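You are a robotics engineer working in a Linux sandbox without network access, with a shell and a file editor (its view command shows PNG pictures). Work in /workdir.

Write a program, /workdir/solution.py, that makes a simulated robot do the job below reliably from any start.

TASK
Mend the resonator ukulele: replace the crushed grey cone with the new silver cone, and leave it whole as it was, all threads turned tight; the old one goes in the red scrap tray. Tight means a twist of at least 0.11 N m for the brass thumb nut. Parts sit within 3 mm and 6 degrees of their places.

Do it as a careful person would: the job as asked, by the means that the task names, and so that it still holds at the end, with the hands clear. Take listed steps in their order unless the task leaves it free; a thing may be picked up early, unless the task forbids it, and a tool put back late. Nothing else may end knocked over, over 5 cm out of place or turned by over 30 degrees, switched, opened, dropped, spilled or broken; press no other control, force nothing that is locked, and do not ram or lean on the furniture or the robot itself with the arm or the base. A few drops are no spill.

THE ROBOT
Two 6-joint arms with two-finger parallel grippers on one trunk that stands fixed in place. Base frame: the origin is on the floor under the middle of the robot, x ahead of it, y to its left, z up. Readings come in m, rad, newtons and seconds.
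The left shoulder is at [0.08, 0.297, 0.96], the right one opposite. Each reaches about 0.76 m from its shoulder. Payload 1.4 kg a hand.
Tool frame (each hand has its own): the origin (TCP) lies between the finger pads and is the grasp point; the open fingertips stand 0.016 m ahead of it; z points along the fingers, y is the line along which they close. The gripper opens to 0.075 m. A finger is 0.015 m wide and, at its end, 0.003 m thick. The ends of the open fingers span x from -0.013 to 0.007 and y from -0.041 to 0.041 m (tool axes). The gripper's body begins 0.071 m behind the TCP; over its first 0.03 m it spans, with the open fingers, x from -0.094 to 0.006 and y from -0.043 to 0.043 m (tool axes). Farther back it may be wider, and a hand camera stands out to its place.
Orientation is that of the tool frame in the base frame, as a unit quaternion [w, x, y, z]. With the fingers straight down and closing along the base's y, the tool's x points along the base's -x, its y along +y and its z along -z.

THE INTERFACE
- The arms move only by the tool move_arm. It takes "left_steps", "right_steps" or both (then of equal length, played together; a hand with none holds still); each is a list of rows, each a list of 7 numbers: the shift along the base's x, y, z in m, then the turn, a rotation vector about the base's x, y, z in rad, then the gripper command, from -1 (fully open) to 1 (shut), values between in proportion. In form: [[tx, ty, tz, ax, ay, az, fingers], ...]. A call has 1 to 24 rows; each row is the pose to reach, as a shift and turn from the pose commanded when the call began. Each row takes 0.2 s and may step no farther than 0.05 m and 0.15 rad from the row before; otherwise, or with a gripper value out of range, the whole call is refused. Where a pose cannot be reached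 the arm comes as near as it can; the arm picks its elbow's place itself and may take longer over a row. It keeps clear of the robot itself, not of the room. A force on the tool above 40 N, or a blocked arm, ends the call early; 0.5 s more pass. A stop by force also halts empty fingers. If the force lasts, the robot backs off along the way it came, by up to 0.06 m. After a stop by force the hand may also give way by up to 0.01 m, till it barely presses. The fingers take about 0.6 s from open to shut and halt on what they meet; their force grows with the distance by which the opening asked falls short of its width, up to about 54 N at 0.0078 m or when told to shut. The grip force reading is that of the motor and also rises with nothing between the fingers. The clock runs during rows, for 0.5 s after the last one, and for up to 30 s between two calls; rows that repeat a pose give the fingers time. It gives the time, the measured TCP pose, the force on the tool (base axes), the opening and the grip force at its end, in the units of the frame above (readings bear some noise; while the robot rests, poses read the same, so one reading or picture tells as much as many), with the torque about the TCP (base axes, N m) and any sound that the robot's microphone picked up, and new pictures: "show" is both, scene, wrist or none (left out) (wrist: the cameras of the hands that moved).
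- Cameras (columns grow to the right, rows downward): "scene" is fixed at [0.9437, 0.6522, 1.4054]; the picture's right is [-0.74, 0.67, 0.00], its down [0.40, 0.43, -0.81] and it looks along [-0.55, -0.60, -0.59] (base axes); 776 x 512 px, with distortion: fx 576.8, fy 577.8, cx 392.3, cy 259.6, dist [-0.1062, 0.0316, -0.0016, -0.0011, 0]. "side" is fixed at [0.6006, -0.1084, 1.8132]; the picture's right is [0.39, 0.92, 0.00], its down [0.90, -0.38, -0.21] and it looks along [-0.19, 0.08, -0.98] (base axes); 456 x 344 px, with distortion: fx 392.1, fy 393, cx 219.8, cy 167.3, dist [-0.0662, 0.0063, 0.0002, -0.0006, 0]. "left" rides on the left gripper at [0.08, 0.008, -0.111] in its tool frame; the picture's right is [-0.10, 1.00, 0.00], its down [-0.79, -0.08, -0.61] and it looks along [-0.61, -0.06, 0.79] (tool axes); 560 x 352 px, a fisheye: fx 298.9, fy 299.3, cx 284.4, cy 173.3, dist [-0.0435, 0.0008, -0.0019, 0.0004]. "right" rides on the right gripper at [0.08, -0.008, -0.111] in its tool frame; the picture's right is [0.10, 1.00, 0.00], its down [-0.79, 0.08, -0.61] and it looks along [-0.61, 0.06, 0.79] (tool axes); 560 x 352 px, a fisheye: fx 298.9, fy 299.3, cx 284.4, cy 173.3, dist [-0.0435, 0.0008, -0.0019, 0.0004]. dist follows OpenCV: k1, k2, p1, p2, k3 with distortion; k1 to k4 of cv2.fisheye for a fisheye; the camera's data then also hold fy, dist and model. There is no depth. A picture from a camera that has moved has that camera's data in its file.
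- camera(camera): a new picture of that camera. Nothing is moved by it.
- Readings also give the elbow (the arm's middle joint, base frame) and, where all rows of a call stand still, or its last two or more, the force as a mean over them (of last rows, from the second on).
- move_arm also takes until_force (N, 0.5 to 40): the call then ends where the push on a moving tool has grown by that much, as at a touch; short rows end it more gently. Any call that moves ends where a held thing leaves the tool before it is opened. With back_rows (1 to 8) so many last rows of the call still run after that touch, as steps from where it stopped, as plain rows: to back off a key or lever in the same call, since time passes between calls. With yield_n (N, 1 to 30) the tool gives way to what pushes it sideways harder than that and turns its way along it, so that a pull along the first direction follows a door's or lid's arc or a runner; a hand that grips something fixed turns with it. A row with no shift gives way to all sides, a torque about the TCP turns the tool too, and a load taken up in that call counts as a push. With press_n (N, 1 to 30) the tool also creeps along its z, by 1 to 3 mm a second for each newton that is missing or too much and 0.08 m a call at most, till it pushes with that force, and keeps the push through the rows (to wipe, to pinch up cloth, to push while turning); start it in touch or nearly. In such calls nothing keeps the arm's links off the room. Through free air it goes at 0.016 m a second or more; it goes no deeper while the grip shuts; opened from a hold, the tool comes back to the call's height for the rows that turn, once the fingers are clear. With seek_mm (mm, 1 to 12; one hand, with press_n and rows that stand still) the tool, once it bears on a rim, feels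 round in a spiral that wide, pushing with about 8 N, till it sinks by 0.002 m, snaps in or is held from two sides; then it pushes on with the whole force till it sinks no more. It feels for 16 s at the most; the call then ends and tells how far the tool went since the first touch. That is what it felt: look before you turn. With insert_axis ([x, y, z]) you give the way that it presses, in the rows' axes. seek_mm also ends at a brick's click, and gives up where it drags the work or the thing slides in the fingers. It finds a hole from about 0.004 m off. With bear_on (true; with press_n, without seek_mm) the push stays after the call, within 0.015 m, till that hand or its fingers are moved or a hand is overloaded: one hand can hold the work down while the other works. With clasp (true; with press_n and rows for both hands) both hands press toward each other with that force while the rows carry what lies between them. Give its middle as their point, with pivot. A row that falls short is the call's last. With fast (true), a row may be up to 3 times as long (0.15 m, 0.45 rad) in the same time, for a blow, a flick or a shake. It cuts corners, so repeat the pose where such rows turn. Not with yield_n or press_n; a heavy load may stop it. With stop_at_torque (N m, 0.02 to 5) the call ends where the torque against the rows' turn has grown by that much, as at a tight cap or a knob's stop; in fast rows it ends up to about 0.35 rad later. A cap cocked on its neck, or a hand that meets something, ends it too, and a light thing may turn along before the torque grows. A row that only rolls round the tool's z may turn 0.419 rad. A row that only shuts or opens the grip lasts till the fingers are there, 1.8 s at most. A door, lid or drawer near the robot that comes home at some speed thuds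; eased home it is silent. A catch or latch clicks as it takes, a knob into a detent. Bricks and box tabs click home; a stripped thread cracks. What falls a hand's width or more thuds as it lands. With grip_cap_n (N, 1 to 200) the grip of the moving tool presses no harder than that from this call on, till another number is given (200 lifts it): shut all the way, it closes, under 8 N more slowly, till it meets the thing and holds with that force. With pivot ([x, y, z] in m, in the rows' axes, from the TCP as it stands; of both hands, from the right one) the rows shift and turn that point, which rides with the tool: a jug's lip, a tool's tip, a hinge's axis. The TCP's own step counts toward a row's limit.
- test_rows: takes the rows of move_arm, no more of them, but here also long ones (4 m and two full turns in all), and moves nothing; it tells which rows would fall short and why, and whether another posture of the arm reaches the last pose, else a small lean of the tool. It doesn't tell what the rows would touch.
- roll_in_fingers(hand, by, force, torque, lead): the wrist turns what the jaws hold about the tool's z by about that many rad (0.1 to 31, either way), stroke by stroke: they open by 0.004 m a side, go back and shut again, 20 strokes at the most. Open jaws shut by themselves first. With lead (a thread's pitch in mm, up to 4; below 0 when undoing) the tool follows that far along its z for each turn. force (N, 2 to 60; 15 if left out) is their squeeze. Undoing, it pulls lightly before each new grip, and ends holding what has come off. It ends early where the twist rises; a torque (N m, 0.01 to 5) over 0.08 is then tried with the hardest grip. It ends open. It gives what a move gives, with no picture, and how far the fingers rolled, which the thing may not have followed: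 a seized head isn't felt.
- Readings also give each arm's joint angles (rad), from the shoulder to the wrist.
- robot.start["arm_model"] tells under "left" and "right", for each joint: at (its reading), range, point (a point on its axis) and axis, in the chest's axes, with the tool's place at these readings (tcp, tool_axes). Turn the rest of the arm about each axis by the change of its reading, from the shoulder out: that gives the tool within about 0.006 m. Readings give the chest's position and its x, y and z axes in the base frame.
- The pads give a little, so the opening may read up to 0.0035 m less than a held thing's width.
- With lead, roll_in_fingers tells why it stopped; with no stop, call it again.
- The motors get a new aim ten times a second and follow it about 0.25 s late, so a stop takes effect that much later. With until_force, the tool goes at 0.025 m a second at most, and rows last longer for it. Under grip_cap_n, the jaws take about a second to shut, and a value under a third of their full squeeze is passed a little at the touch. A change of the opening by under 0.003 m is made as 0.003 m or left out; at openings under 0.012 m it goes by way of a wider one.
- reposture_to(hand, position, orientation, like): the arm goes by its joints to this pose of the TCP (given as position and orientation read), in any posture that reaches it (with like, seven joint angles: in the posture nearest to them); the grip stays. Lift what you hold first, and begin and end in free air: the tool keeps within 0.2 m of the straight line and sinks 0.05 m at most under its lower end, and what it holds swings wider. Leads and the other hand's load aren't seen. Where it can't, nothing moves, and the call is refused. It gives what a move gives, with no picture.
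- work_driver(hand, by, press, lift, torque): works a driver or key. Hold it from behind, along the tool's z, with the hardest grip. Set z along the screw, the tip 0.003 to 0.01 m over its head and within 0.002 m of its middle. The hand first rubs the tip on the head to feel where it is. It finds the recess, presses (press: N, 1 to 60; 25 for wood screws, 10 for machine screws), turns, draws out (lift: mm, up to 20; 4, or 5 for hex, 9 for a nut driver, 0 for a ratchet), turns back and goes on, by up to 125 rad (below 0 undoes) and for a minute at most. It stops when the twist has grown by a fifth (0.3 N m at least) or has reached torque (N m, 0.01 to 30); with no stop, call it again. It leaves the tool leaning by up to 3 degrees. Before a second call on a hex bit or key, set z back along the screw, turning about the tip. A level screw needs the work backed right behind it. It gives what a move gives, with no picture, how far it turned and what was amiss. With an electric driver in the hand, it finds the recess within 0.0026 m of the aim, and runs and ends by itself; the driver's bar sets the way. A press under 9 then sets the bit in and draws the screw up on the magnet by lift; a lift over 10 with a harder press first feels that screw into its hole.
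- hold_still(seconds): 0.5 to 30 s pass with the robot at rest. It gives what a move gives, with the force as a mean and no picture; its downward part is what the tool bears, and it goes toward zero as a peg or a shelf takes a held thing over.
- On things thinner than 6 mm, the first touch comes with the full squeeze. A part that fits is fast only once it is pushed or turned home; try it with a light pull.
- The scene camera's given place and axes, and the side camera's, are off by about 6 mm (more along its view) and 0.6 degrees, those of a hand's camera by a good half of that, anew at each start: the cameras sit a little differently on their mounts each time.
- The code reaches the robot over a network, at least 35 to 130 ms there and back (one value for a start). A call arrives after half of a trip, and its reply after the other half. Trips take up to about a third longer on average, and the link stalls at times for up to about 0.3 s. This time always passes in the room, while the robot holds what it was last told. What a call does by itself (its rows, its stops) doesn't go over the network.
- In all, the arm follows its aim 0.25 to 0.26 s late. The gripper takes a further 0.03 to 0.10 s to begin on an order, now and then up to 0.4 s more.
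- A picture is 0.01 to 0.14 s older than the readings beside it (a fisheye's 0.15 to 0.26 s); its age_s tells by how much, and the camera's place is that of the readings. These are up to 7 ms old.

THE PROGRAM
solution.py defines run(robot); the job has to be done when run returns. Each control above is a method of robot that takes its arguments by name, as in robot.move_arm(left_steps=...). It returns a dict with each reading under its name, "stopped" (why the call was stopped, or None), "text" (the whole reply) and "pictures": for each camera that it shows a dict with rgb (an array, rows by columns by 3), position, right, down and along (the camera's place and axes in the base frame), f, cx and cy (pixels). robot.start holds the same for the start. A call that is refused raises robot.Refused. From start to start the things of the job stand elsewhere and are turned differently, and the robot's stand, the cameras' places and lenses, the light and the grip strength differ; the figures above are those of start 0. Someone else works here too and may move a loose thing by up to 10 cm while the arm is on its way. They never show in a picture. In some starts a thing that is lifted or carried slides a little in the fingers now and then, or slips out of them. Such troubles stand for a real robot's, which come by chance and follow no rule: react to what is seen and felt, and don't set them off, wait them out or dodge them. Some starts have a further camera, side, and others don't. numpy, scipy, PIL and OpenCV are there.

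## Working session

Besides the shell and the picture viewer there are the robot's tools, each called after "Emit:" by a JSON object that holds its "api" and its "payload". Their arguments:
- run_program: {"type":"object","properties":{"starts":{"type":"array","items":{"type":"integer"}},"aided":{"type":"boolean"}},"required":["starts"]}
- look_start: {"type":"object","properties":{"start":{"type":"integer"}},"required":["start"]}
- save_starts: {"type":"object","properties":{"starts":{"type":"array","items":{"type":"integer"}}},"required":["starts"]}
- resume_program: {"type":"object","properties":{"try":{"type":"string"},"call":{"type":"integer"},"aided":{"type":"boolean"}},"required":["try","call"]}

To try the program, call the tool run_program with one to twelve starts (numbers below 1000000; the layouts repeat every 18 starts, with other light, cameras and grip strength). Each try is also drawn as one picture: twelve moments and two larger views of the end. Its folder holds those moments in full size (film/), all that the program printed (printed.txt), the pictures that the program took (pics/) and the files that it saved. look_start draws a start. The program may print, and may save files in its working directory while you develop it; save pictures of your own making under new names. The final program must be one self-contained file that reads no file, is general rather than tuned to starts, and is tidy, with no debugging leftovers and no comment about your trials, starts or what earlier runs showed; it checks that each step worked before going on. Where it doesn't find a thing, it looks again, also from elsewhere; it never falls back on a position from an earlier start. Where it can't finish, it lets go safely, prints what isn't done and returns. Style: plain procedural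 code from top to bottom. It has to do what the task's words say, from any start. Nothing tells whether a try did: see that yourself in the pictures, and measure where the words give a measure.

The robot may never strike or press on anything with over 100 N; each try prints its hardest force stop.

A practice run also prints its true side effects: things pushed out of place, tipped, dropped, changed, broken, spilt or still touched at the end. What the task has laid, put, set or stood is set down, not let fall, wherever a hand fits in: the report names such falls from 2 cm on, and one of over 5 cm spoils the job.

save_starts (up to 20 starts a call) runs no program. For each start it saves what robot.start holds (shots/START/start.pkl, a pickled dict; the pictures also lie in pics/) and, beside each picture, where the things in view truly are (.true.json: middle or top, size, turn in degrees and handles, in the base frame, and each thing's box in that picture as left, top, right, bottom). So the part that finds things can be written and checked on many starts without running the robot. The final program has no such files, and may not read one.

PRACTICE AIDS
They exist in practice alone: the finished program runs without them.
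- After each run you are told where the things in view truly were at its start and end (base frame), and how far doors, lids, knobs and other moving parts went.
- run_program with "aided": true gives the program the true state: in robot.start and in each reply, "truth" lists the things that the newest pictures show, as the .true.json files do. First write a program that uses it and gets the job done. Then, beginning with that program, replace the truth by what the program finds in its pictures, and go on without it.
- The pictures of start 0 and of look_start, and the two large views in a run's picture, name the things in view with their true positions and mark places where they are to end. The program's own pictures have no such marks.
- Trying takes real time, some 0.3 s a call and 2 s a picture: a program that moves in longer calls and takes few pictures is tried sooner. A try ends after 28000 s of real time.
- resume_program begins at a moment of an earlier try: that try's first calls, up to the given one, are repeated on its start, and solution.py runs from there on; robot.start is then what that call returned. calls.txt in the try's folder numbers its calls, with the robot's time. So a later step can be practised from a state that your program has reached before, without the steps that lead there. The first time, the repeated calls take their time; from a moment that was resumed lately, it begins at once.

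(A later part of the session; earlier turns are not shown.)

Emit:
{"api": "run_program", "payload": {"starts": [0,1,3,4,5,6,7,8,10,11,13,17], "aided": true}}

```text
start 0: the program ran to its end; ended at 619 s after 287 calls; force stops 0; side effects: none; picture: runs/046_start0/film.png
truly, at the start (base frame, m): teal resonator ukulele body middle [0.509, 0.166, 0.774], turned -92.0 degrees; new silver cone middle [0.528, 0.403, 0.758], turned -91.0 degrees; round wooden bridge middle [0.51, 0.203, 0.813], turned -92.0 degrees; silver cover plate middle [0.51, 0.203, 0.813], turned -92.0 degrees; brass thumb nut middle [0.513, 0.288, 0.805], turned -92.0 degrees; brass thumb nut middle [0.573, 0.146, 0.805], turned -92.0 degrees; brass thumb nut middle [0.443, 0.151, 0.805], turned -92.0 degrees; crushed grey cone middle [0.51, 0.203, 0.792], turned -92.0 degrees; scrap top [0.479, -0.241, 0.744], turned -90.0 degrees; red scrap tray middle [0.479, -0.241, 0.754], turned -90.0 degrees
truly, at the end (base frame, m): teal resonator ukulele body middle [0.509, 0.166, 0.774], turned -92.0 degrees; new silver cone middle [0.528, 0.403, 0.758], turned -91.0 degrees; round wooden bridge middle [0.511, 0.204, 0.813], turned -92.0 degrees; silver cover plate middle [0.511, 0.204, 0.813], turned -92.0 degrees; brass thumb nut middle [0.514, 0.288, 0.805], turned -163.0 degrees; brass thumb nut middle [0.574, 0.146, 0.805], turned -92.0 degrees; brass thumb nut middle [0.444, 0.152, 0.805], turned -92.0 degrees; crushed grey cone middle [0.511, 0.204, 0.792], turned -92.0 degrees; scrap top [0.479, -0.241, 0.744], turned -90.0 degrees; polishing cloth middle [0.694, 0.48, 0.76], its own corners [[0.703, 0.44, 0.741], [0.768, 0.5, 0.741], [0.715, 0.421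, 0.765], [0.572, 0.514, 0.741]], 22% lying open; red scrap tray middle [0.479, -0.241, 0.754], turned -90.0 degrees; wax tin middle [0.89, 0.443, 0.76], turned -90.0 degrees; steel pole piece middle [0.634, -0.441, 0.759], turned -90.0 degrees; steel pole piece middle [0.634, -0.475, 0.759], turned -90.0 degrees; steel pole piece middle [0.634, -0.509, 0.759], turned -90.0 degrees; steel pole piece middle [0.634, -0.543, 0.759], turned -90.0 degrees
END call 67 t 201.8 real 562
  #78 t222 TROUBLE the thumb nut is no longer where it was
END drop None 0 95
  #97 t258 TROUBLE the thumb nut is no longer where it was
  #126 t309 TROUBLE the thumb nut is no longer where it was
  #158 t364 TROUBLE the thumb nut is no longer where it was
  #190 t419 TROUBLE the thumb nut is no longer where it was
  #222 t472 TROUBLE the thumb nut is no longer where it was
END invert the thumb nut is no longer where it was 0 231
END screw None 288

start 1: the program ran to its end; ended at 627 s after 270 calls; force stops 0; side effects: none; picture: runs/046_start1/film.png
truly, at the start (base frame, m): teal resonator ukulele body middle [0.485, 0.203, 0.774], turned -64.0 degrees; new silver cone middle [0.229, 0.313, 0.759], turned -42.0 degrees; round wooden bridge middle [0.468, 0.237, 0.813], turned -64.0 degrees; silver cover plate middle [0.468, 0.236, 0.813], turned -64.0 degrees; brass thumb nut middle [0.431, 0.313, 0.805], turned -64.0 degrees; brass thumb nut middle [0.55, 0.216, 0.805], turned -64.0 degrees; brass thumb nut middle [0.433, 0.159, 0.805], turned -64.0 degrees; crushed grey cone middle [0.468, 0.236, 0.792], turned -64.0 degrees; scrap top [0.603, -0.118, 0.744], turned -41.0 degrees; polishing cloth middle [0.293, 0.477, 0.76], its own corners [[0.328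, 0.454, 0.741], [0.331, 0.543, 0.741], [0.35, 0.45, 0.765], [0.182, 0.414, 0.741]], 22% lying open; wax tin middle [0.458, 0.589, 0.76], turned -45.0 degrees; white spray cap middle [0.398, 0.649, 0.759], turned -45.0 degrees; red scrap tray middle [0.603, -0.118, 0.754], turned -41.0 degrees; lemon oil middle [0.521, 0.645, 0.778], turned -45.0 degrees; black tone knob middle [0.117, 0.643, 0.756], turned -45.0 degrees; knurled cap nut middle [0.163, 0.686, 0.754], turned -45.0 degrees
truly, at the end (base frame, m): teal resonator ukulele body middle [0.484, 0.203, 0.774], turned -64.0 degrees; new silver cone middle [0.229, 0.313, 0.759], turned -42.0 degrees; round wooden bridge middle [0.468, 0.237, 0.813], turned -64.0 degrees; silver cover plate middle [0.468, 0.237, 0.813], turned -64.0 degrees; brass thumb nut middle [0.43, 0.313, 0.805], turned 157.0 degrees; brass thumb nut middle [0.55, 0.217, 0.805], turned -64.0 degrees; brass thumb nut middle [0.433, 0.159, 0.805], turned -64.0 degrees; crushed grey cone middle [0.468, 0.237, 0.792], turned -64.0 degrees; scrap top [0.603, -0.118, 0.744], turned -41.0 degrees; polishing cloth middle [0.293, 0.477, 0.76], its own corners [[0.328, 0.454, 0.741], [0.331, 0.543, 0.741], [0.35, 0.45, 0.765], [0.182, 0.414, 0.741]], 22% lying open; wax tin middle [0.458, 0.589, 0.76], turned -45.0 degrees; white spray cap middle [0.398, 0.649, 0.759], turned -45.0 degrees; lemon oil middle [0.521, 0.645, 0.778], turned -45.0 degrees; ukulele neck leaflet middle [0.763, 0.477, 0.873], turned -45.0 degrees; wooden care box middle [0.486, 0.673, 0.755], turned -45.0 degrees; polish spray middle [0.458, 0.709, 0.791], turned -45.0 degrees
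END call 66 t 202.7 real 552
  #72 t211 TROUBLE there is no room to turn a thumb nut over
END drop None 0 93
  #99 t262 TROUBLE there is no room to turn a thumb nut over
  #127 t313 TROUBLE there is no room to turn a thumb nut over
  #161 t377 TROUBLE the thumb nut is no longer where it was
  #180 t416 TROUBLE the thumb nut is no longer where it was
  #208 t472 TROUBLE the thumb nut is no longer where it was
END invert the thumb nut is no longer where it was 0 213
END screw None 271

start 3: the program ran to its end; ended at 647 s after 282 calls; force stops 0; side effects: none; picture: runs/046_start3/film.png
truly, at the start (base frame, m): teal resonator ukulele body middle [0.456, 0.108, 0.774], turned -81.0 degrees; new silver cone middle [0.311, 0.375, 0.758], turned -96.0 degrees; round wooden bridge middle [0.45, 0.145, 0.813], turned -81.0 degrees; silver cover plate middle [0.45, 0.145, 0.813], turned -81.0 degrees; brass thumb nut middle [0.437, 0.229, 0.805], turned -81.0 degrees; brass thumb nut middle [0.523, 0.101, 0.805], turned -81.0 degrees; brass thumb nut middle [0.394, 0.082, 0.805], turned -81.0 degrees; crushed grey cone middle [0.45, 0.145, 0.792], turned -81.0 degrees; scrap top [0.32, -0.267, 0.744], turned -82.0 degrees; red scrap tray middle [0.32, -0.267, 0.754], turned -82.0 degrees; brass baseplate middle [0.5, -0.202, 0.747], turned -90.0 degrees; polishing cloth middle [0.544, 0.43, 0.76], its own corners [[0.553, 0.39, 0.741], [0.618, 0.45, 0.741], [0.565, 0.371, 0.765], [0.422, 0.464, 0.741]], 22% lying open; wound coil middle [0.585, -0.192, 0.746], turned -90.0 degrees
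truly, at the end (base frame, m): teal resonator ukulele body middle [0.455, 0.109, 0.774], turned -81.0 degrees; new silver cone middle [0.311, 0.375, 0.758], turned -96.0 degrees; round wooden bridge middle [0.45, 0.146, 0.813], turned -81.0 degrees; silver cover plate middle [0.45, 0.146, 0.813], turned -81.0 degrees; brass thumb nut middle [0.437, 0.23, 0.805], turned -7.0 degrees; brass thumb nut middle [0.522, 0.101, 0.805], turned -81.0 degrees; brass thumb nut middle [0.394, 0.082, 0.805], turned -81.0 degrees; crushed grey cone middle [0.45, 0.146, 0.792], turned -81.0 degrees; scrap top [0.32, -0.267, 0.744], turned -82.0 degrees; polishing cloth middle [0.544, 0.43, 0.76], its own corners [[0.553, 0.39, 0.741], [0.618, 0.45, 0.741], [0.565, 0.371, 0.765], [0.422, 0.464, 0.741]], 22% lying open; red scrap tray middle [0.32, -0.267, 0.754], turned -82.0 degrees; steel pole piece middle [0.484, -0.491, 0.759], turned -90.0 degrees; steel pole piece middle [0.484, -0.525, 0.759], turned -90.0 degrees; steel pole piece middle [0.484, -0.559, 0.759], turned -90.0 degrees; steel pole piece middle [0.52, -0.491, 0.759], turned -90.0 degrees; steel pole piece middle [0.484, -0.593, 0.759], turned -90.0 degrees
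END call 67 t 205.7 real 586
  #73 t214 TROUBLE there is no room to turn a thumb nut over
END drop None 0 95
  #101 t266 TROUBLE there is no room to turn a thumb nut over
  #129 t316 TROUBLE there is no room to turn a thumb nut over
  #157 t367 TROUBLE there is no room to turn a thumb nut over
  #185 t418 TROUBLE there is no room to turn a thumb nut over
  #213 t469 TROUBLE there is no room to turn a thumb nut over
END invert there is no room to turn a thumb nut over 0 223
END screw None 283

start 4: the program ran to its end; ended at 649 s after 278 calls; force stops 0; side effects: none; picture: runs/046_start4/film.png
truly, at the start (base frame, m): teal resonator ukulele body middle [0.451, 0.112, 0.774], turned -98.0 degrees; new silver cone middle [0.49, 0.363, 0.759], turned -90.0 degrees; round wooden bridge middle [0.456, 0.149, 0.813], turned -98.0 degrees; silver cover plate middle [0.456, 0.149, 0.813], turned -98.0 degrees; brass thumb nut middle [0.468, 0.234, 0.805], turned -98.0 degrees; brass thumb nut middle [0.513, 0.086, 0.805], turned -98.0 degrees; brass thumb nut middle [0.384, 0.104, 0.805], turned -98.0 degrees; crushed grey cone middle [0.456, 0.149, 0.792], turned -98.0 degrees; scrap top [0.424, -0.226, 0.744], turned -80.0 degrees; red scrap tray middle [0.424, -0.226, 0.754], turned -80.0 degrees; brass baseplate middle [0.6, -0.202, 0.747], turned -90.0 degrees
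truly, at the end (base frame, m): teal resonator ukulele body middle [0.451, 0.112, 0.774], turned -98.0 degrees; new silver cone middle [0.49, 0.363, 0.759], turned -90.0 degrees; round wooden bridge middle [0.456, 0.15, 0.813], turned -98.0 degrees; silver cover plate middle [0.456, 0.15, 0.813], turned -98.0 degrees; brass thumb nut middle [0.468, 0.234, 0.805], turned 48.0 degrees; brass thumb nut middle [0.513, 0.086, 0.805], turned -98.0 degrees; brass thumb nut middle [0.384, 0.104, 0.805], turned -98.0 degrees; crushed grey cone middle [0.456, 0.15, 0.792], turned -98.0 degrees; scrap top [0.424, -0.226, 0.744], turned -80.0 degrees; polishing cloth middle [0.644, 0.43, 0.76], its own corners [[0.653, 0.39, 0.741], [0.718, 0.45, 0.741], [0.665, 0.371, 0.765], [0.522, 0.464, 0.741]], 22% lying open; red scrap tray middle [0.424, -0.226, 0.754], turned -80.0 degrees; steel pole piece middle [0.584, -0.491, 0.759], turned -90.0 degrees; steel pole piece middle [0.584, -0.525, 0.759], turned -90.0 degrees; steel pole piece middle [0.584, -0.559, 0.759], turned -90.0 degrees; steel pole piece middle [0.584, -0.593, 0.759], turned -90.0 degrees; pole block middle [0.602, -0.542, 0.747], turned -90.0 degrees
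END call 67 t 205.4 real 585
  #79 t226 TROUBLE the thumb nut is no longer where it was
END drop None 0 96
  #107 t280 TROUBLE the thumb nut is no longer where it was
  #126 t318 TROUBLE the thumb nut is no longer where it was
  #154 t374 TROUBLE the thumb nut is no longer where it was
  #184 t430 TROUBLE the thumb nut is no longer where it was
  #214 t487 TROUBLE the thumb nut is no longer where it was
END invert the thumb nut is no longer where it was 0 219
END screw None 279

start 5: the program ran to its end; ended at 652 s after 286 calls; force stops 0; side effects: none; picture: runs/046_start5/film.png
truly, at the start (base frame, m): teal resonator ukulele body middle [0.48, 0.099, 0.774], turned -120.0 degrees; new silver cone middle [0.49, 0.363, 0.759], turned -90.0 degrees; round wooden bridge middle [0.499, 0.131, 0.813], turned -120.0 degrees; silver cover plate middle [0.499, 0.131, 0.813], turned -120.0 degrees; brass thumb nut middle [0.541, 0.205, 0.805], turned -120.0 degrees; brass thumb nut middle [0.527, 0.051, 0.805], turned -120.0 degrees; brass thumb nut middle [0.415, 0.117, 0.805], turned -120.0 degrees; crushed grey cone middle [0.499, 0.131, 0.792], turned -120.0 degrees; scrap top [0.44, -0.285, 0.744], turned -87.0 degrees; red scrap tray middle [0.44, -0.285, 0.754], turned -87.0 degrees; polishing cloth middle [0.644, 0.43, 0.76], its own corners [[0.653, 0.39, 0.741], [0.718, 0.45, 0.741], [0.666, 0.371, 0.765], [0.522, 0.464, 0.741]], 22% lying open; brass baseplate middle [0.6, -0.202, 0.747], turned -90.0 degrees
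truly, at the end (base frame, m): teal resonator ukulele body middle [0.481, 0.099, 0.774], turned -121.0 degrees; new silver cone middle [0.49, 0.363, 0.759], turned -90.0 degrees; round wooden bridge middle [0.499, 0.131, 0.813], turned -121.0 degrees; silver cover plate middle [0.5, 0.131, 0.813], turned -121.0 degrees; brass thumb nut middle [0.543, 0.204, 0.805], turned -49.0 degrees; brass thumb nut middle [0.528, 0.051, 0.805], turned -121.0 degrees; brass thumb nut middle [0.416, 0.117, 0.805], turned -121.0 degrees; crushed grey cone middle [0.5, 0.131, 0.792], turned -121.0 degrees; scrap top [0.44, -0.285, 0.744], turned -87.0 degrees; polishing cloth middle [0.644, 0.43, 0.76], its own corners [[0.653, 0.39, 0.741], [0.718, 0.45, 0.741], [0.666, 0.371, 0.765], [0.522, 0.464, 0.741]], 22% lying open; red scrap tray middle [0.44, -0.285, 0.754], turned -87.0 degrees; wax tin middle [0.84, 0.392, 0.76], turned -90.0 degrees; steel pole piece middle [0.584, -0.491, 0.759], turned -90.0 degrees; steel pole piece middle [0.584, -0.525, 0.759], turned -90.0 degrees; steel pole piece middle [0.584, -0.559, 0.759], turned -90.0 degrees; steel pole piece middle [0.584, -0.593, 0.759], turned -90.0 degrees
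END call 67 t 187.9 real 525
  #79 t209 TROUBLE the thumb nut is no longer where it was
END drop None 0 96
  #107 t264 TROUBLE the thumb nut is no longer where it was
  #135 t320 TROUBLE the thumb nut is no longer where it was
  #163 t374 TROUBLE the thumb nut is no longer where it was
  #191 t429 TROUBLE the thumb nut is no longer where it was
  #219 t484 TROUBLE the thumb nut is no longer where it was
END invert the thumb nut is no longer where it was 0 224
END screw None 287

start 6: the program ran to its end; ended at 629 s after 275 calls; force stops 0; side effects: none; picture: runs/046_start6/film.png
truly, at the start (base frame, m): teal resonator ukulele body middle [0.422, 0.066, 0.774], turned -60.0 degrees; new silver cone middle [0.267, 0.285, 0.759], turned -45.0 degrees; round wooden bridge middle [0.403, 0.098, 0.813], turned -60.0 degrees; silver cover plate middle [0.403, 0.098, 0.813], turned -60.0 degrees; brass thumb nut middle [0.36, 0.172, 0.805], turned -60.0 degrees; brass thumb nut middle [0.487, 0.084, 0.805], turned -60.0 degrees; brass thumb nut middle [0.375, 0.018, 0.805], turned -60.0 degrees; crushed grey cone middle [0.403, 0.098, 0.792], turned -60.0 degrees; scrap top [0.629, -0.155, 0.744], turned -58.0 degrees; polishing cloth middle [0.329, 0.441, 0.76], its own corners [[0.363, 0.419, 0.741], [0.367, 0.508, 0.741], [0.385, 0.414, 0.765], [0.218, 0.379, 0.741]], 22% lying open; red scrap tray middle [0.629, -0.155, 0.754], turned -58.0 degrees; wax tin middle [0.493, 0.553, 0.76], turned -45.0 degrees; white spray cap middle [0.433, 0.613, 0.759], turned -45.0 degrees
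truly, at the end (base frame, m): teal resonator ukulele body middle [0.422, 0.066, 0.774], turned -59.0 degrees; new silver cone middle [0.267, 0.285, 0.759], turned -45.0 degrees; round wooden bridge middle [0.402, 0.098, 0.813], turned -59.0 degrees; silver cover plate middle [0.402, 0.098, 0.813], turned -59.0 degrees; brass thumb nut middle [0.359, 0.171, 0.805], turned -19.0 degrees; brass thumb nut middle [0.486, 0.085, 0.805], turned -59.0 degrees; brass thumb nut middle [0.374, 0.018, 0.805], turned -59.0 degrees; crushed grey cone middle [0.402, 0.098, 0.792], turned -59.0 degrees; scrap top [0.629, -0.155, 0.744], turned -58.0 degrees; polishing cloth middle [0.329, 0.441, 0.76], its own corners [[0.363, 0.419, 0.741], [0.367, 0.508, 0.741], [0.385, 0.414, 0.765], [0.218, 0.379, 0.741]], 22% lying open; wax tin middle [0.493, 0.553, 0.76], turned -45.0 degrees; red scrap tray middle [0.629, -0.155, 0.754], turned -58.0 degrees
END call 66 t 205.6 real 552
  #72 t214 TROUBLE there is no room to turn a thumb nut over
END drop None 0 94
  #100 t265 TROUBLE there is no room to turn a thumb nut over
  #127 t313 TROUBLE there is no room to turn a thumb nut over
  #154 t363 TROUBLE there is no room to turn a thumb nut over
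  #181 t412 TROUBLE there is no room to turn a thumb nut over
  #208 t461 TROUBLE there is no room to turn a thumb nut over
END invert there is no room to turn a thumb nut over 0 217
END screw None 276

start 7: the program ran to its end; ended at 681 s after 286 calls; force stops 0; side effects: none; picture: runs/046_start7/film.png
truly, at the start (base frame, m): teal resonator ukulele body middle [0.556, 0.111, 0.774], turned -89.0 degrees; new silver cone middle [0.463, 0.346, 0.758], turned -93.0 degrees; round wooden bridge middle [0.556, 0.149, 0.813], turned -89.0 degrees; silver cover plate middle [0.556, 0.149, 0.813], turned -89.0 degrees; brass thumb nut middle [0.555, 0.234, 0.805], turned -89.0 degrees; brass thumb nut middle [0.621, 0.095, 0.805], turned -89.0 degrees; brass thumb nut middle [0.491, 0.094, 0.805], turned -89.0 degrees; crushed grey cone middle [0.556, 0.149, 0.792], turned -89.0 degrees; scrap top [0.416, -0.256, 0.744], turned -97.0 degrees; red scrap tray middle [0.416, -0.256, 0.754], turned -97.0 degrees; brass baseplate middle [0.6, -0.202, 0.747], turned -90.0 degrees
truly, at the end (base frame, m): teal resonator ukulele body middle [0.557, 0.112, 0.774], turned -90.0 degrees; new silver cone middle [0.463, 0.346, 0.758], turned -93.0 degrees; round wooden bridge middle [0.557, 0.15, 0.813], turned -90.0 degrees; silver cover plate middle [0.557, 0.15, 0.813], turned -90.0 degrees; brass thumb nut middle [0.558, 0.235, 0.805], turned -38.0 degrees; brass thumb nut middle [0.622, 0.095, 0.805], turned -90.0 degrees; brass thumb nut middle [0.492, 0.095, 0.805], turned -90.0 degrees; crushed grey cone middle [0.557, 0.15, 0.792], turned -90.0 degrees; scrap top [0.416, -0.256, 0.744], turned -97.0 degrees; polishing cloth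 middle [0.644, 0.43, 0.76], its own corners [[0.653, 0.39, 0.741], [0.718, 0.45, 0.741], [0.665, 0.371, 0.765], [0.522, 0.464, 0.741]], 22% lying open; red scrap tray middle [0.416, -0.256, 0.754], turned -97.0 degrees; wax tin middle [0.84, 0.393, 0.76], turned -90.0 degrees; steel pole piece middle [0.584, -0.491, 0.759], turned -90.0 degrees; white spray cap middle [0.84, 0.478, 0.759], turned -90.0 degrees; steel pole piece middle [0.584, -0.525, 0.759], turned -90.0 degrees; steel pole piece middle [0.584, -0.559, 0.759], turned -90.0 degrees
END call 71 t 238.6 real 679
  #83 t260 TROUBLE the thumb nut is no longer where it was
END drop None 0 100
  #111 t314 TROUBLE the thumb nut is no longer where it was
  #140 t367 TROUBLE the thumb nut is no longer where it was
  #168 t422 TROUBLE the thumb nut is no longer where it was
  #196 t475 TROUBLE the thumb nut is no longer where it was
  #224 t527 TROUBLE the thumb nut is no longer where it was
END invert the thumb nut is no longer where it was 0 229
END screw None 287

start 8: the program ran to its end; ended at 575 s after 264 calls; force stops 0; side effects: none; picture: runs/046_start8/film.png
truly, at the start (base frame, m): teal resonator ukulele body middle [0.455, 0.149, 0.774], turned -126.0 degrees; new silver cone middle [0.34, 0.413, 0.759], turned -90.0 degrees; round wooden bridge middle [0.477, 0.179, 0.813], turned -126.0 degrees; silver cover plate middle [0.477, 0.179, 0.813], turned -126.0 degrees; brass thumb nut middle [0.526, 0.248, 0.805], turned -126.0 degrees; brass thumb nut middle [0.497, 0.097, 0.805], turned -126.0 degrees; brass thumb nut middle [0.392, 0.173, 0.805], turned -126.0 degrees; crushed grey cone middle [0.477, 0.179, 0.792], turned -126.0 degrees; scrap top [0.278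, -0.208, 0.744], turned -78.0 degrees; red scrap tray middle [0.278, -0.208, 0.754], turned -78.0 degrees; brass baseplate middle [0.45, -0.152, 0.747], turned -90.0 degrees; wound coil middle [0.535, -0.142, 0.746], turned -90.0 degrees; polishing cloth middle [0.494, 0.48, 0.76], its own corners [[0.503, 0.44, 0.741], [0.568, 0.5, 0.741], [0.515, 0.421, 0.765], [0.372, 0.514, 0.741]], 22% lying open; wound coil middle [0.593, -0.142, 0.746], turned -90.0 degrees
truly, at the end (base frame, m): teal resonator ukulele body middle [0.455, 0.149, 0.774], turned -126.0 degrees; new silver cone middle [0.34, 0.413, 0.759], turned -90.0 degrees; round wooden bridge middle [0.477, 0.179, 0.813], turned -126.0 degrees; silver cover plate middle [0.477, 0.179, 0.813], turned -126.0 degrees; brass thumb nut middle [0.528, 0.248, 0.805], turned 10.0 degrees; brass thumb nut middle [0.497, 0.097, 0.805], turned -126.0 degrees; brass thumb nut middle [0.392, 0.174, 0.805], turned -126.0 degrees; crushed grey cone middle [0.477, 0.179, 0.792], turned -126.0 degrees; scrap top [0.278, -0.208, 0.744], turned -78.0 degrees; polishing cloth middle [0.494, 0.48, 0.76], its own corners [[0.503, 0.44, 0.741], [0.568, 0.5, 0.741], [0.515, 0.421, 0.765], [0.372, 0.514, 0.741]], 22% lying open; steel pole piece middle [0.434, -0.441, 0.759], turned -90.0 degrees; steel pole piece middle [0.434, -0.475, 0.759], turned -90.0 degrees; steel pole piece middle [0.434, -0.509, 0.759], turned -90.0 degrees; wax tin middle [0.69, 0.443, 0.76], turned -90.0 degrees; steel pole piece middle [0.434, -0.543, 0.759], turned -90.0 degrees; pole block middle [0.452, -0.492, 0.747], turned -90.0 degrees
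END call 66 t 201.9 real 547
  #77 t221 TROUBLE the thumb nut is no longer where it was
  #87 t231 TROUBLE the arm did not get where it was sent
END drop None 0 106
  #117 t283 TROUBLE the thumb nut is no longer where it was
  #127 t293 TROUBLE the arm did not get where it was sent
  #155 t347 TROUBLE the thumb nut is no longer where it was
  #165 t356 TROUBLE the arm did not get where it was sent
  #195 t409 TROUBLE the thumb nut is no longer where it was
END invert the thumb nut is no longer where it was 0 204
END screw None 265

start 10: the program ran to its end; ended at 664 s after 279 calls; force stops 0; side effects: none; picture: runs/046_start10/film.png
truly, at the start (base frame, m): teal resonator ukulele body middle [0.366, 0.102, 0.774], turned -74.0 degrees; new silver cone middle [0.325, 0.389, 0.758], turned -98.0 degrees; round wooden bridge middle [0.356, 0.138, 0.813], turned -74.0 degrees; silver cover plate middle [0.356, 0.138, 0.813], turned -74.0 degrees; brass thumb nut middle [0.332, 0.22, 0.805], turned -74.0 degrees; brass thumb nut middle [0.434, 0.104, 0.805], turned -74.0 degrees; brass thumb nut middle [0.309, 0.067, 0.805], turned -74.0 degrees; crushed grey cone middle [0.356, 0.138, 0.792], turned -74.0 degrees; scrap top [0.345, -0.202, 0.744], turned -89.0 degrees; red scrap tray middle [0.345, -0.202, 0.754], turned -89.0 degrees; polishing cloth middle [0.544, 0.43, 0.76], its own corners [[0.553, 0.39, 0.741], [0.618, 0.45, 0.741], [0.565, 0.371, 0.765], [0.422, 0.464, 0.741]], 22% lying open; brass baseplate middle [0.5, -0.202, 0.747], turned -90.0 degrees; wound coil middle [0.585, -0.192, 0.746], turned -90.0 degrees
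truly, at the end (base frame, m): teal resonator ukulele body middle [0.366, 0.102, 0.774], turned -74.0 degrees; new silver cone middle [0.325, 0.389, 0.758], turned -98.0 degrees; round wooden bridge middle [0.356, 0.138, 0.813], turned -74.0 degrees; silver cover plate middle [0.356, 0.138, 0.813], turned -74.0 degrees; brass thumb nut middle [0.332, 0.22, 0.805], turned 178.0 degrees; brass thumb nut middle [0.433, 0.104, 0.805], turned -74.0 degrees; brass thumb nut middle [0.308, 0.068, 0.805], turned -74.0 degrees; crushed grey cone middle [0.356, 0.138, 0.792], turned -74.0 degrees; scrap top [0.345, -0.202, 0.744], turned -89.0 degrees; steel pole piece middle [0.484, -0.491, 0.759], turned -90.0 degrees; steel pole piece middle [0.484, -0.525, 0.759], turned -90.0 degrees; polishing cloth middle [0.544, 0.43, 0.76], its own corners [[0.553, 0.39, 0.741], [0.618, 0.45, 0.741], [0.566, 0.371, 0.765], [0.422, 0.464, 0.741]], 22% lying open; steel pole piece middle [0.484, -0.559, 0.759], turned -90.0 degrees; steel pole piece middle [0.484, -0.593, 0.759], turned -90.0 degrees; steel pole piece middle [0.52, -0.491, 0.759], turned -90.0 degrees; pole block middle [0.502, -0.542, 0.747], turned -90.0 degrees
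END call 66 t 204.2 real 569
  #77 t225 TROUBLE the thumb nut is no longer where it was
END drop None 0 94
  #105 t281 TROUBLE the thumb nut is no longer where it was
  #133 t336 TROUBLE the thumb nut is no longer where it was
  #161 t392 TROUBLE the thumb nut is no longer where it was
  #189 t448 TROUBLE the thumb nut is no longer where it was
  #217 t504 TROUBLE the thumb nut is no longer where it was
END invert the thumb nut is no longer where it was 0 222
END screw None 280

start 11: the program ran to its end; ended at 616 s after 276 calls; force stops 0; side effects: none; picture: runs/046_start11/film.png
truly, at the start (base frame, m): teal resonator ukulele body middle [0.446, 0.107, 0.774], turned -107.0 degrees; new silver cone middle [0.39, 0.363, 0.759], turned -90.0 degrees; round wooden bridge middle [0.457, 0.143, 0.813], turned -107.0 degrees; silver cover plate middle [0.457, 0.143, 0.813], turned -107.0 degrees; brass thumb nut middle [0.482, 0.224, 0.805], turned -107.0 degrees; brass thumb nut middle [0.503, 0.072, 0.805], turned -107.0 degrees; brass thumb nut middle [0.379, 0.11, 0.805], turned -107.0 degrees; crushed grey cone middle [0.457, 0.143, 0.792], turned -107.0 degrees; scrap top [0.345, -0.211, 0.744], turned -90.0 degrees; red scrap tray middle [0.345, -0.211, 0.754], turned -90.0 degrees; brass baseplate middle [0.5, -0.202, 0.747], turned -90.0 degrees; polishing cloth middle [0.544, 0.43, 0.76], its own corners [[0.553, 0.39, 0.741], [0.618, 0.45, 0.741], [0.566, 0.371, 0.765], [0.422, 0.464, 0.741]], 22% lying open; wound coil middle [0.585, -0.193, 0.746], turned -90.0 degrees
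truly, at the end (base frame, m): teal resonator ukulele body middle [0.446, 0.107, 0.774], turned -107.0 degrees; new silver cone middle [0.39, 0.363, 0.759], turned -90.0 degrees; round wooden bridge middle [0.457, 0.143, 0.813], turned -107.0 degrees; silver cover plate middle [0.457, 0.143, 0.813], turned -107.0 degrees; brass thumb nut middle [0.482, 0.225, 0.805], turned -80.0 degrees; brass thumb nut middle [0.503, 0.072, 0.805], turned -107.0 degrees; brass thumb nut middle [0.379, 0.11, 0.805], turned -107.0 degrees; crushed grey cone middle [0.457, 0.143, 0.792], turned -107.0 degrees; scrap top [0.345, -0.211, 0.744], turned -90.0 degrees; polishing cloth middle [0.544, 0.43, 0.759], its own corners [[0.553, 0.39, 0.741], [0.618, 0.45, 0.741], [0.568, 0.374, 0.757], [0.422, 0.464, 0.741]], 22% lying open; steel pole piece middle [0.484, -0.491, 0.759], turned -90.0 degrees; steel pole piece middle [0.484, -0.525, 0.759], turned -90.0 degrees; steel pole piece middle [0.484, -0.559, 0.759], turned -90.0 degrees; red scrap tray middle [0.345, -0.211, 0.754], turned -90.0 degrees; steel pole piece middle [0.52, -0.491, 0.759], turned -90.0 degrees; wax tin middle [0.74, 0.392, 0.76], turned -90.0 degrees
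END call 66 t 197.5 real 544
  #72 t206 TROUBLE there is no room to turn a thumb nut over
END drop None 0 94
  #100 t255 TROUBLE there is no room to turn a thumb nut over
  #127 t305 TROUBLE there is no room to turn a thumb nut over
  #155 t360 TROUBLE there is no room to turn a thumb nut over
  #183 t412 TROUBLE there is no room to turn a thumb nut over
  #210 t462 TROUBLE there is no room to turn a thumb nut over
END invert there is no room to turn a thumb nut over 0 219
END screw None 277

start 13: the program ran to its end; ended at 647 s after 284 calls; force stops 0; side effects: none; picture: runs/046_start13/film.png
truly, at the start (base frame, m): teal resonator ukulele body middle [0.484, 0.053, 0.774], turned -54.0 degrees; new silver cone middle [0.324, 0.266, 0.758], turned -46.0 degrees; round wooden bridge middle [0.462, 0.083, 0.813], turned -54.0 degrees; silver cover plate middle [0.462, 0.083, 0.813], turned -54.0 degrees; brass thumb nut middle [0.413, 0.152, 0.805], turned -54.0 degrees; brass thumb nut middle [0.547, 0.077, 0.805], turned -54.0 degrees; brass thumb nut middle [0.441, 0.001, 0.805], turned -54.0 degrees; crushed grey cone middle [0.462, 0.083, 0.792], turned -54.0 degrees; scrap top [0.757, -0.21, 0.744], turned -35.0 degrees; polishing cloth middle [0.399, 0.441, 0.76], its own corners [[0.434, 0.419, 0.741], [0.437, 0.508, 0.741], [0.456, 0.414, 0.765], [0.289, 0.379, 0.741]], 22% lying open
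truly, at the end (base frame, m): teal resonator ukulele body middle [0.483, 0.053, 0.774], turned -54.0 degrees; new silver cone middle [0.324, 0.266, 0.758], turned -46.0 degrees; round wooden bridge middle [0.461, 0.084, 0.813], turned -54.0 degrees; silver cover plate middle [0.461, 0.083, 0.813], turned -54.0 degrees; brass thumb nut middle [0.411, 0.152, 0.805], turned 80.0 degrees; brass thumb nut middle [0.546, 0.078, 0.805], turned -54.0 degrees; brass thumb nut middle [0.44, 0.001, 0.805], turned -54.0 degrees; crushed grey cone middle [0.461, 0.084, 0.792], turned -54.0 degrees; scrap top [0.757, -0.21, 0.744], turned -35.0 degrees; polishing cloth middle [0.399, 0.441, 0.76], its own corners [[0.434, 0.419, 0.741], [0.437, 0.508, 0.741], [0.457, 0.417, 0.764], [0.289, 0.379, 0.741]], 22% lying open; wax tin middle [0.564, 0.553, 0.76], turned -45.0 degrees
END call 71 t 216.4 real 615
  #82 t236 TROUBLE the thumb nut is no longer where it was
END drop None 0 99
  #110 t291 TROUBLE the thumb nut is no longer where it was
  #138 t344 TROUBLE the thumb nut is no longer where it was
  #166 t396 TROUBLE the thumb nut is no longer where it was
  #194 t449 TROUBLE the thumb nut is no longer where it was
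  #223 t502 TROUBLE the thumb nut is no longer where it was
END invert the thumb nut is no longer where it was 0 228
END screw None 285

start 17: the program ran to its end; ended at 680 s after 282 calls; force stops 0; side effects: none; picture: runs/046_start17/film.png
truly, at the start (base frame, m): teal resonator ukulele body middle [0.406, 0.127, 0.774], turned -19.0 degrees; new silver cone middle [0.231, 0.32, 0.759], turned -45.0 degrees; round wooden bridge middle [0.371, 0.139, 0.813], turned -19.0 degrees; silver cover plate middle [0.371, 0.139, 0.813], turned -19.0 degrees; brass thumb nut middle [0.291, 0.168, 0.805], turned -19.0 degrees; brass thumb nut middle [0.444, 0.182, 0.805], turned -19.0 degrees; brass thumb nut middle [0.401, 0.06, 0.805], turned -19.0 degrees; crushed grey cone middle [0.371, 0.139, 0.792], turned -19.0 degrees; scrap top [0.578, -0.113, 0.744], turned -41.0 degrees; polishing cloth middle [0.293, 0.476, 0.76], its own corners [[0.328, 0.454, 0.741], [0.331, 0.543, 0.741], [0.35, 0.45, 0.765], [0.182, 0.414, 0.741]], 22% lying open; red scrap tray middle [0.578, -0.113, 0.754], turned -41.0 degrees
truly, at the end (base frame, m): teal resonator ukulele body middle [0.405, 0.126, 0.774], turned -19.0 degrees; new silver cone middle [0.231, 0.32, 0.759], turned -45.0 degrees; round wooden bridge middle [0.369, 0.139, 0.813], turned -19.0 degrees; silver cover plate middle [0.37, 0.139, 0.813], turned -19.0 degrees; brass thumb nut middle [0.289, 0.167, 0.805], turned 56.0 degrees; brass thumb nut middle [0.443, 0.182, 0.805], turned -19.0 degrees; brass thumb nut middle [0.4, 0.059, 0.805], turned -19.0 degrees; crushed grey cone middle [0.37, 0.139, 0.792], turned -19.0 degrees; scrap top [0.578, -0.113, 0.744], turned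 -41.0 degrees; polishing cloth middle [0.293, 0.476, 0.76], its own corners [[0.328, 0.454, 0.741], [0.331, 0.543, 0.741], [0.35, 0.45, 0.765], [0.182, 0.414, 0.741]], 22% lying open; red scrap tray middle [0.578, -0.113, 0.754], turned -41.0 degrees
END call 67 t 229.3 real 633
  #73 t238 TROUBLE there is no room to turn a thumb nut over
END drop None 0 95
  #101 t293 TROUBLE there is no room to turn a thumb nut over
  #129 t346 TROUBLE there is no room to turn a thumb nut over
  #157 t400 TROUBLE there is no room to turn a thumb nut over
  #185 t453 TROUBLE there is no room to turn a thumb nut over
  #213 t506 TROUBLE there is no room to turn a thumb nut over
END invert there is no room to turn a thumb nut over 0 223
END screw None 283
```

```bash
cd /workdir && wc -l src/*.py && cat src/i_nuts.py && cat x_tumble.py
```

```text
   92 src/a_geom.py
  105 src/b_parts.py
  144 src/c_vision.py
  125 src/d_arm.py
  133 src/e_move.py
  326 src/f_things.py
  171 src/g_room.py
  279 src/h_carry.py
  215 src/i_nuts.py
  173 src/y_run.py
  106 src/z_dev.py
 1869 total


# ---------------------------------------------------------------- turning the thumb nuts

PITCH, NUT_TIGHT, NUT_FREE = 0.8 * MM, 2 * MM, 7 * MM
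SLOW = 0.135  # radians a row
LEAN_BACK, LEAN_FORTH = -29 * DEG, 47 * DEG


def stud_pose(job, nut, heading, tilt, height=4 * MM):
    return pinch_pose(apply(job.body.pose, [*nut.seat[:2, 3], height]), heading, tilt)


def swing_step(tilt):
    """Radians a row in a quick stroke: fewer where the wrist goes round a wider circle."""
    return min(0.435, 0.435 * np.sqrt(0.079 / (0.044 + 0.2 * np.sin(tilt))))


def choose_swing(job, arm, nut):
    """The tilt at which strokes round a stud turn its nut fastest, and the headings between which they go."""
    heights, ahead, best = height_map(job, nut), bearing(arm, (job.body.pose @ nut.seat)[:3, 3]), None
    for tilt in np.arange(10, 46, 5) * DEG:
        if not usable(arm, stud_pose(job, nut, ahead, tilt), nut, heights):
            continue
        ends = [ahead, ahead]
        for k, step in enumerate((-4 * DEG, 4 * DEG)):
            while clears(arm, tool := stud_pose(job, nut, ends[k] + step, tilt), 24 * MM, heights) and \
                    in_reach(arm, tool):
                ends[k] += step
        span = ends[1] - ends[0]
        rate = (span - 1.2 * swing_step(tilt)) / (2 * span / swing_step(tilt) + 3) * (1 - tilt / 3)
        if span > 45 * DEG and (best is None or rate > best.rate):
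            best = SimpleNamespace(tilt=tilt, ahead=ahead, low=ends[0], high=ends[1], rate=rate)
    if best is None:
        raise Trouble('a stud is out of reach')
    note('swing', round(best.tilt / DEG), round((best.low - ahead) / DEG), round((best.high - ahead) / DEG))
    return best


def arc(job, nut, swing, start, end, step, height=4 * MM):
    """Poses that turn the hand about a stud's axis."""
    headings = np.linspace(start, end, int(abs(end - start) / step) + 2)[1:]
    return [stud_pose(job, nut, heading, swing.tilt, height) for heading in headings]


def heading_now(arm, swing):
    return swing.ahead + wrap(heading_of(aimed_pose(arm)) - swing.ahead)


def strokes(swing, rise):
    """The headings from and to which a nut is turned to make it rise or sink so far, once for each stroke."""
    ends = (swing.low, swing.high) if rise > 0 else (swing.high, swing.low)
    return [ends] * (int(abs(rise) / PITCH * 2 * np.pi / (swing.high - swing.low)) + 1)


def spin(job, arm, nut, swing, rise):
    """Run a nut along its thread by quick strokes, as long as the fingers keep finding it."""
    for k, (start, end) in enumerate(strokes(swing, rise)):
        back = arc(job, nut, swing, heading_now(arm, swing), start, swing_step(swing.tilt))
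        forth = arc(job, nut, swing, start, end, swing_step(swing.tilt))
        squeeze = 8 * MM if rise > 0 and k == 0 else 12 * MM
        with suppress(Trouble):
            follow(arm, back + forth, [23 * MM] * len(back) + [squeeze] * len(forth), fast=True)
        if arm.reply['stopped'] or not squeeze + 1.2 * MM < arm.gap < 17.5 * MM:
            break
    note('spun', k + 1, arm.gap, arm.reply[arm.side + '_finger_force'], arm.reply[arm.side + '_ft_force'])


def ease(job, arm, nut, swing, rise):
    """Turn a nut that may be loose on its stud: slowly, bearing down on it, and at rest while the fingers move."""
    for start, end in strokes(swing, rise):
        back = arc(job, nut, swing, heading_now(arm, swing), start, SLOW)
        follow(arm, back + back[-1:] * 4, [26 * MM] * (len(back) + 1) + [12 * MM] * 3)
        note('ease', arm.gap, arm.reply[arm.side + '_ft_force'], pose=true_pose(arm), was=back[-1])
        if not 13.2 * MM < arm.gap < 17.5 * MM:
            break
        with suppress(Trouble):
            follow(arm, arc(job, nut, swing, start, end, SLOW, 0.5 * MM))
        note('eased', arm.gap, arm.reply[arm.side + '_ft_force'], pose=true_pose(arm), was=stud_pose(job, nut, end, swing.tilt))
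        set_fingers(arm, 26 * MM)
        truth('nut')


def tighten(job, arm, nut, swing):
    """Turn a nut slowly till it twice in a row stops the wrist; whether it did."""
    start, stops = np.clip(swing.low + 1.2, swing.ahead, swing.high), 0
    for _ in range(int(4 * np.pi / (start - swing.low)) + 2):
        back = arc(job, nut, swing, heading_now(arm, swing), start, swing_step(swing.tilt))
        follow(arm, back, [26 * MM] * len(back), fast=True)
        nudge(arm, back[-1])
        play(arm, [arm.aim] * 4, [0.0] * 4, grip_cap_n=45)
        gripped = 12 * MM < arm.gap < 17.5 * MM
        if gripped:
            follow(arm, arc(job, nut, swing, start, swing.low, SLOW), stop_at_torque=0.18)
            stopped, turned = bool(arm.reply['stopped']), start - heading_now(arm, swing)
            stops = stops + 1 if stopped and turned < 0.7 else int(stopped)
            note('tighten', round(turned, 2), stopped, arm.gap, arm.reply[arm.side + '_finger_force'])
        set_fingers(arm, 26 * MM, grip_cap_n=200)
        if stops == 2 or not gripped:
            break
    return stops == 2


def nut_height(job, arm, nut):
    """How high a nut's foot stands over the deck in the newest picture; None if its stud is bare."""
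    view, seat = hand_view(arm), job.body.pose @ nut.seat
    found = max((fit(view, NUT, raised(seat, rise * MM), freedom(0.3, 4, 0.1, 0.01), (4, 3, 2, 2))
                 for rise in (-5, -2.5, 0, 2.5)), key=lambda found: found.hits)
    height = (inv(job.body.pose) @ found.pose)[2, 3]
    note('nut height', round(found.share, 2), found.hits, round(height / MM, 1))
    truth('nut', 'body')
    if found.share < 0.45 or not -3 * MM < height < NUT_FREE + 5 * MM:
        return None
    if nut.bias is None:  # the first picture shows the nut as it is when tight
        nut.bias = np.clip(height - NUT_TIGHT, -1.5 * MM, 1.5 * MM)
    return height - nut.bias


def look_at_stud(job, arm, nut, swing):
    """Rise from a stud with open fingers and measure how high its nut stands."""
    if norm((aimed_pose(arm) - stud_pose(job, nut, heading_now(arm, swing), swing.tilt))[:3, 3]) < 8 * MM:
        set_fingers(arm, 26 * MM)
        move(arm, raised(aimed_pose(arm), 20 * MM))
    hover(job, arm, nut, swing.ahead, swing.tilt)
    height = nut_height(job, arm, nut)
    if height is None:
        raise gone_astray(nut, 'is not on its stud')
    return height


def unscrew(job, arm, nut):
    """Undo a nut till it stands loose on its stud, and lift it off."""
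    locate(job, arm, job.body)
    swing, eased = choose_swing(job, arm, nut), False
    for batch in range(6):
        left = NUT_FREE - look_at_stud(job, arm, nut, swing)
        if eased and left < (0.3 + 0.3 * batch) * PITCH:
            return pick(job, arm, nut, swing.ahead, swing.tilt)
        settle(arm, stud_pose(job, nut, swing.ahead, swing.tilt))
        eased = left < 3 * PITCH
        if eased:
            ease(job, arm, nut, swing, max(0, left) + 0.7 * PITCH)
        else:
            spin(job, arm, nut, swing, left - PITCH)
    raise Trouble('a thumb nut does not come loose')


def run_down(job, arm, nut, swing, height):
    """Turn a nut that stands about so high down its stud; whether it came tight."""
    settle(arm, stud_pose(job, nut, swing.ahead, swing.tilt))
    if height > NUT_FREE - 3 * PITCH:
        ease(job, arm, nut, swing, -1.3 * PITCH)
        height -= PITCH
    if height > NUT_TIGHT + PITCH:
        spin(job, arm, nut, swing, NUT_TIGHT - height)
        set_fingers(arm, 26 * MM)
    return tighten(job, arm, nut, swing)


def tipping_place(job, arm, nut):
    """A free place and a heading with which the hand has room to lean far back and far forward."""
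    heights = height_map(job, nut)
    for spot in free_spots(job, arm, nut):
        for heading in bearing(arm, spot[:3, 3]) + SWINGS:
            tools = (pinch_pose(spot[:3, 3] + UP * 2 * MM, heading, tilt) for tilt in (LEAN_FORTH, LEAN_BACK, 0))
            if all(clears(arm, tool, 0.04, heights) and in_reach(arm, tool) for tool in tools):
                return spot, heading
    raise Trouble('there is no room to turn a thumb nut over')


def turn_over(job, arm):
    """Tip the nut in the hand over on the table, a quarter turn at a time, till it stands on a face again."""
    nut = arm.load
    spot, heading = tipping_place(job, arm, nut)
    set_aside(job, arm, spot @ level(0, 0, 0, heading - heading_of(spot @ inv(arm.held))))
    for _ in range(3):
        if nut.period:
            heading += wrap(2 * (yaw_of(nut.pose) - heading) - np.pi) / 2
        pick(job, arm, nut, heading, LEAN_BACK)
        tool = pinch_pose(np.r_[nut.pose[:2, 3], TABLE + 2 * MM], heading, LEAN_FORTH)
        move(arm, raised(tool, 20 * MM))
        lower_onto(arm, tool @ arm.held)
        nut.astray = True
        locate(job, arm, nut)
        nut.astray = False
        if not nut.period:
            return
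    raise Trouble('a thumb nut does not stand up')


def screw_on(job, nut):
    """Set a nut on its stud and turn it tight."""
    arm, fresh = job.left, not nut.seated
    if not fresh:
        locate(job, arm, job.body)
    swing = choose_swing(job, arm, nut)
    if fresh:
        fetch(job, arm, nut, lambda: [job.body.pose @ nut.seat], tilts=[swing.tilt, *TILTS])
        seat = bring_over(job, arm, job.body, nut.seat)
        press_home(job, arm, seat @ level(0, MM, 0))  # a nut seems that much nearer to the camera than it is
        release(arm)
        nut.seated = True
        place(job, job.body, job.body.pose)
    height = max(look_at_stud(job, arm, nut, swing), NUT_FREE if fresh else 0)
    for tries in range(4):
        tight = run_down(job, arm, nut, swing, height)
        height = look_at_stud(job, arm, nut, swing)
        down = height < NUT_TIGHT + 2 * PITCH
        if down and tight:
            return
        if down and tries:  # upside down, a nut slides down its stud without taking the thread
            pick(job, arm, nut, swing.ahead, swing.tilt, NUT_FREE - NUT_TIGHT)
            turn_over(job, arm)
            break
    raise Trouble('a thumb nut does not turn tight')
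arm, nut = job.left, job.nuts[0]
rng = np.random.default_rng(int(job.robot.start['pictures']['left']['f'] * 1e4) % 2**31)
def true_tilt():
    r = next(r for _, _, r in job.robot.log[::-1] if r.get('truth'))
    ts = [t for t in r['truth'] if 'thumb' in t['name'] and t['centre'][2] < 0.76]
    return ts[0]['tilt'] if ts else None
def drop(job):
    if not globals().get('done'):
        globals()['done'] = True
        fetch(job, arm, nut, lambda: free_spots(job, arm, nut))
        spot, heading = tipping_place(job, arm, nut)
        set_aside(job, arm, spot @ level(0, 0, 0, heading - heading_of(spot @ inv(arm.held))))
        pick(job, arm, nut, heading, LEAN_BACK)
        tool = pinch_pose(np.r_[nut.pose[:2, 3], TABLE + 30 * MM], heading, 56 * DEG)
        move(arm, tool)
        tool = level(*tool[:3, 3]) @ level(0, 0, 0, rng.uniform(-0.7, 0.7)) @ level(*-tool[:3, 3]) @ tool
        tool = raised(tool, 0.02)
        move(arm, tool)
        set_fingers(arm, 0.03)
        note('DROPPED on its side')
        raise Trouble('dropped')
print('STEP 20 drop', len(job.robot.log))
print('END drop', attempt(job, drop), true_tilt(), len(job.robot.log))
def invert(job):
    locate(job, arm, nut)
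    if true_tilt() < 90:
        fetch(job, arm, nut, lambda: free_spots(job, arm, nut))
        turn_over(job, arm)
print('STEP 21 invert')
if nut.period == 0 and not nut.astray:
    print('END invert', attempt(job, invert), true_tilt(), len(job.robot.log))
    print('STEP 22 screw')
    print('END screw', attempt(job, screw_on, nut), len(job.robot.log))
    truth('nut')
```

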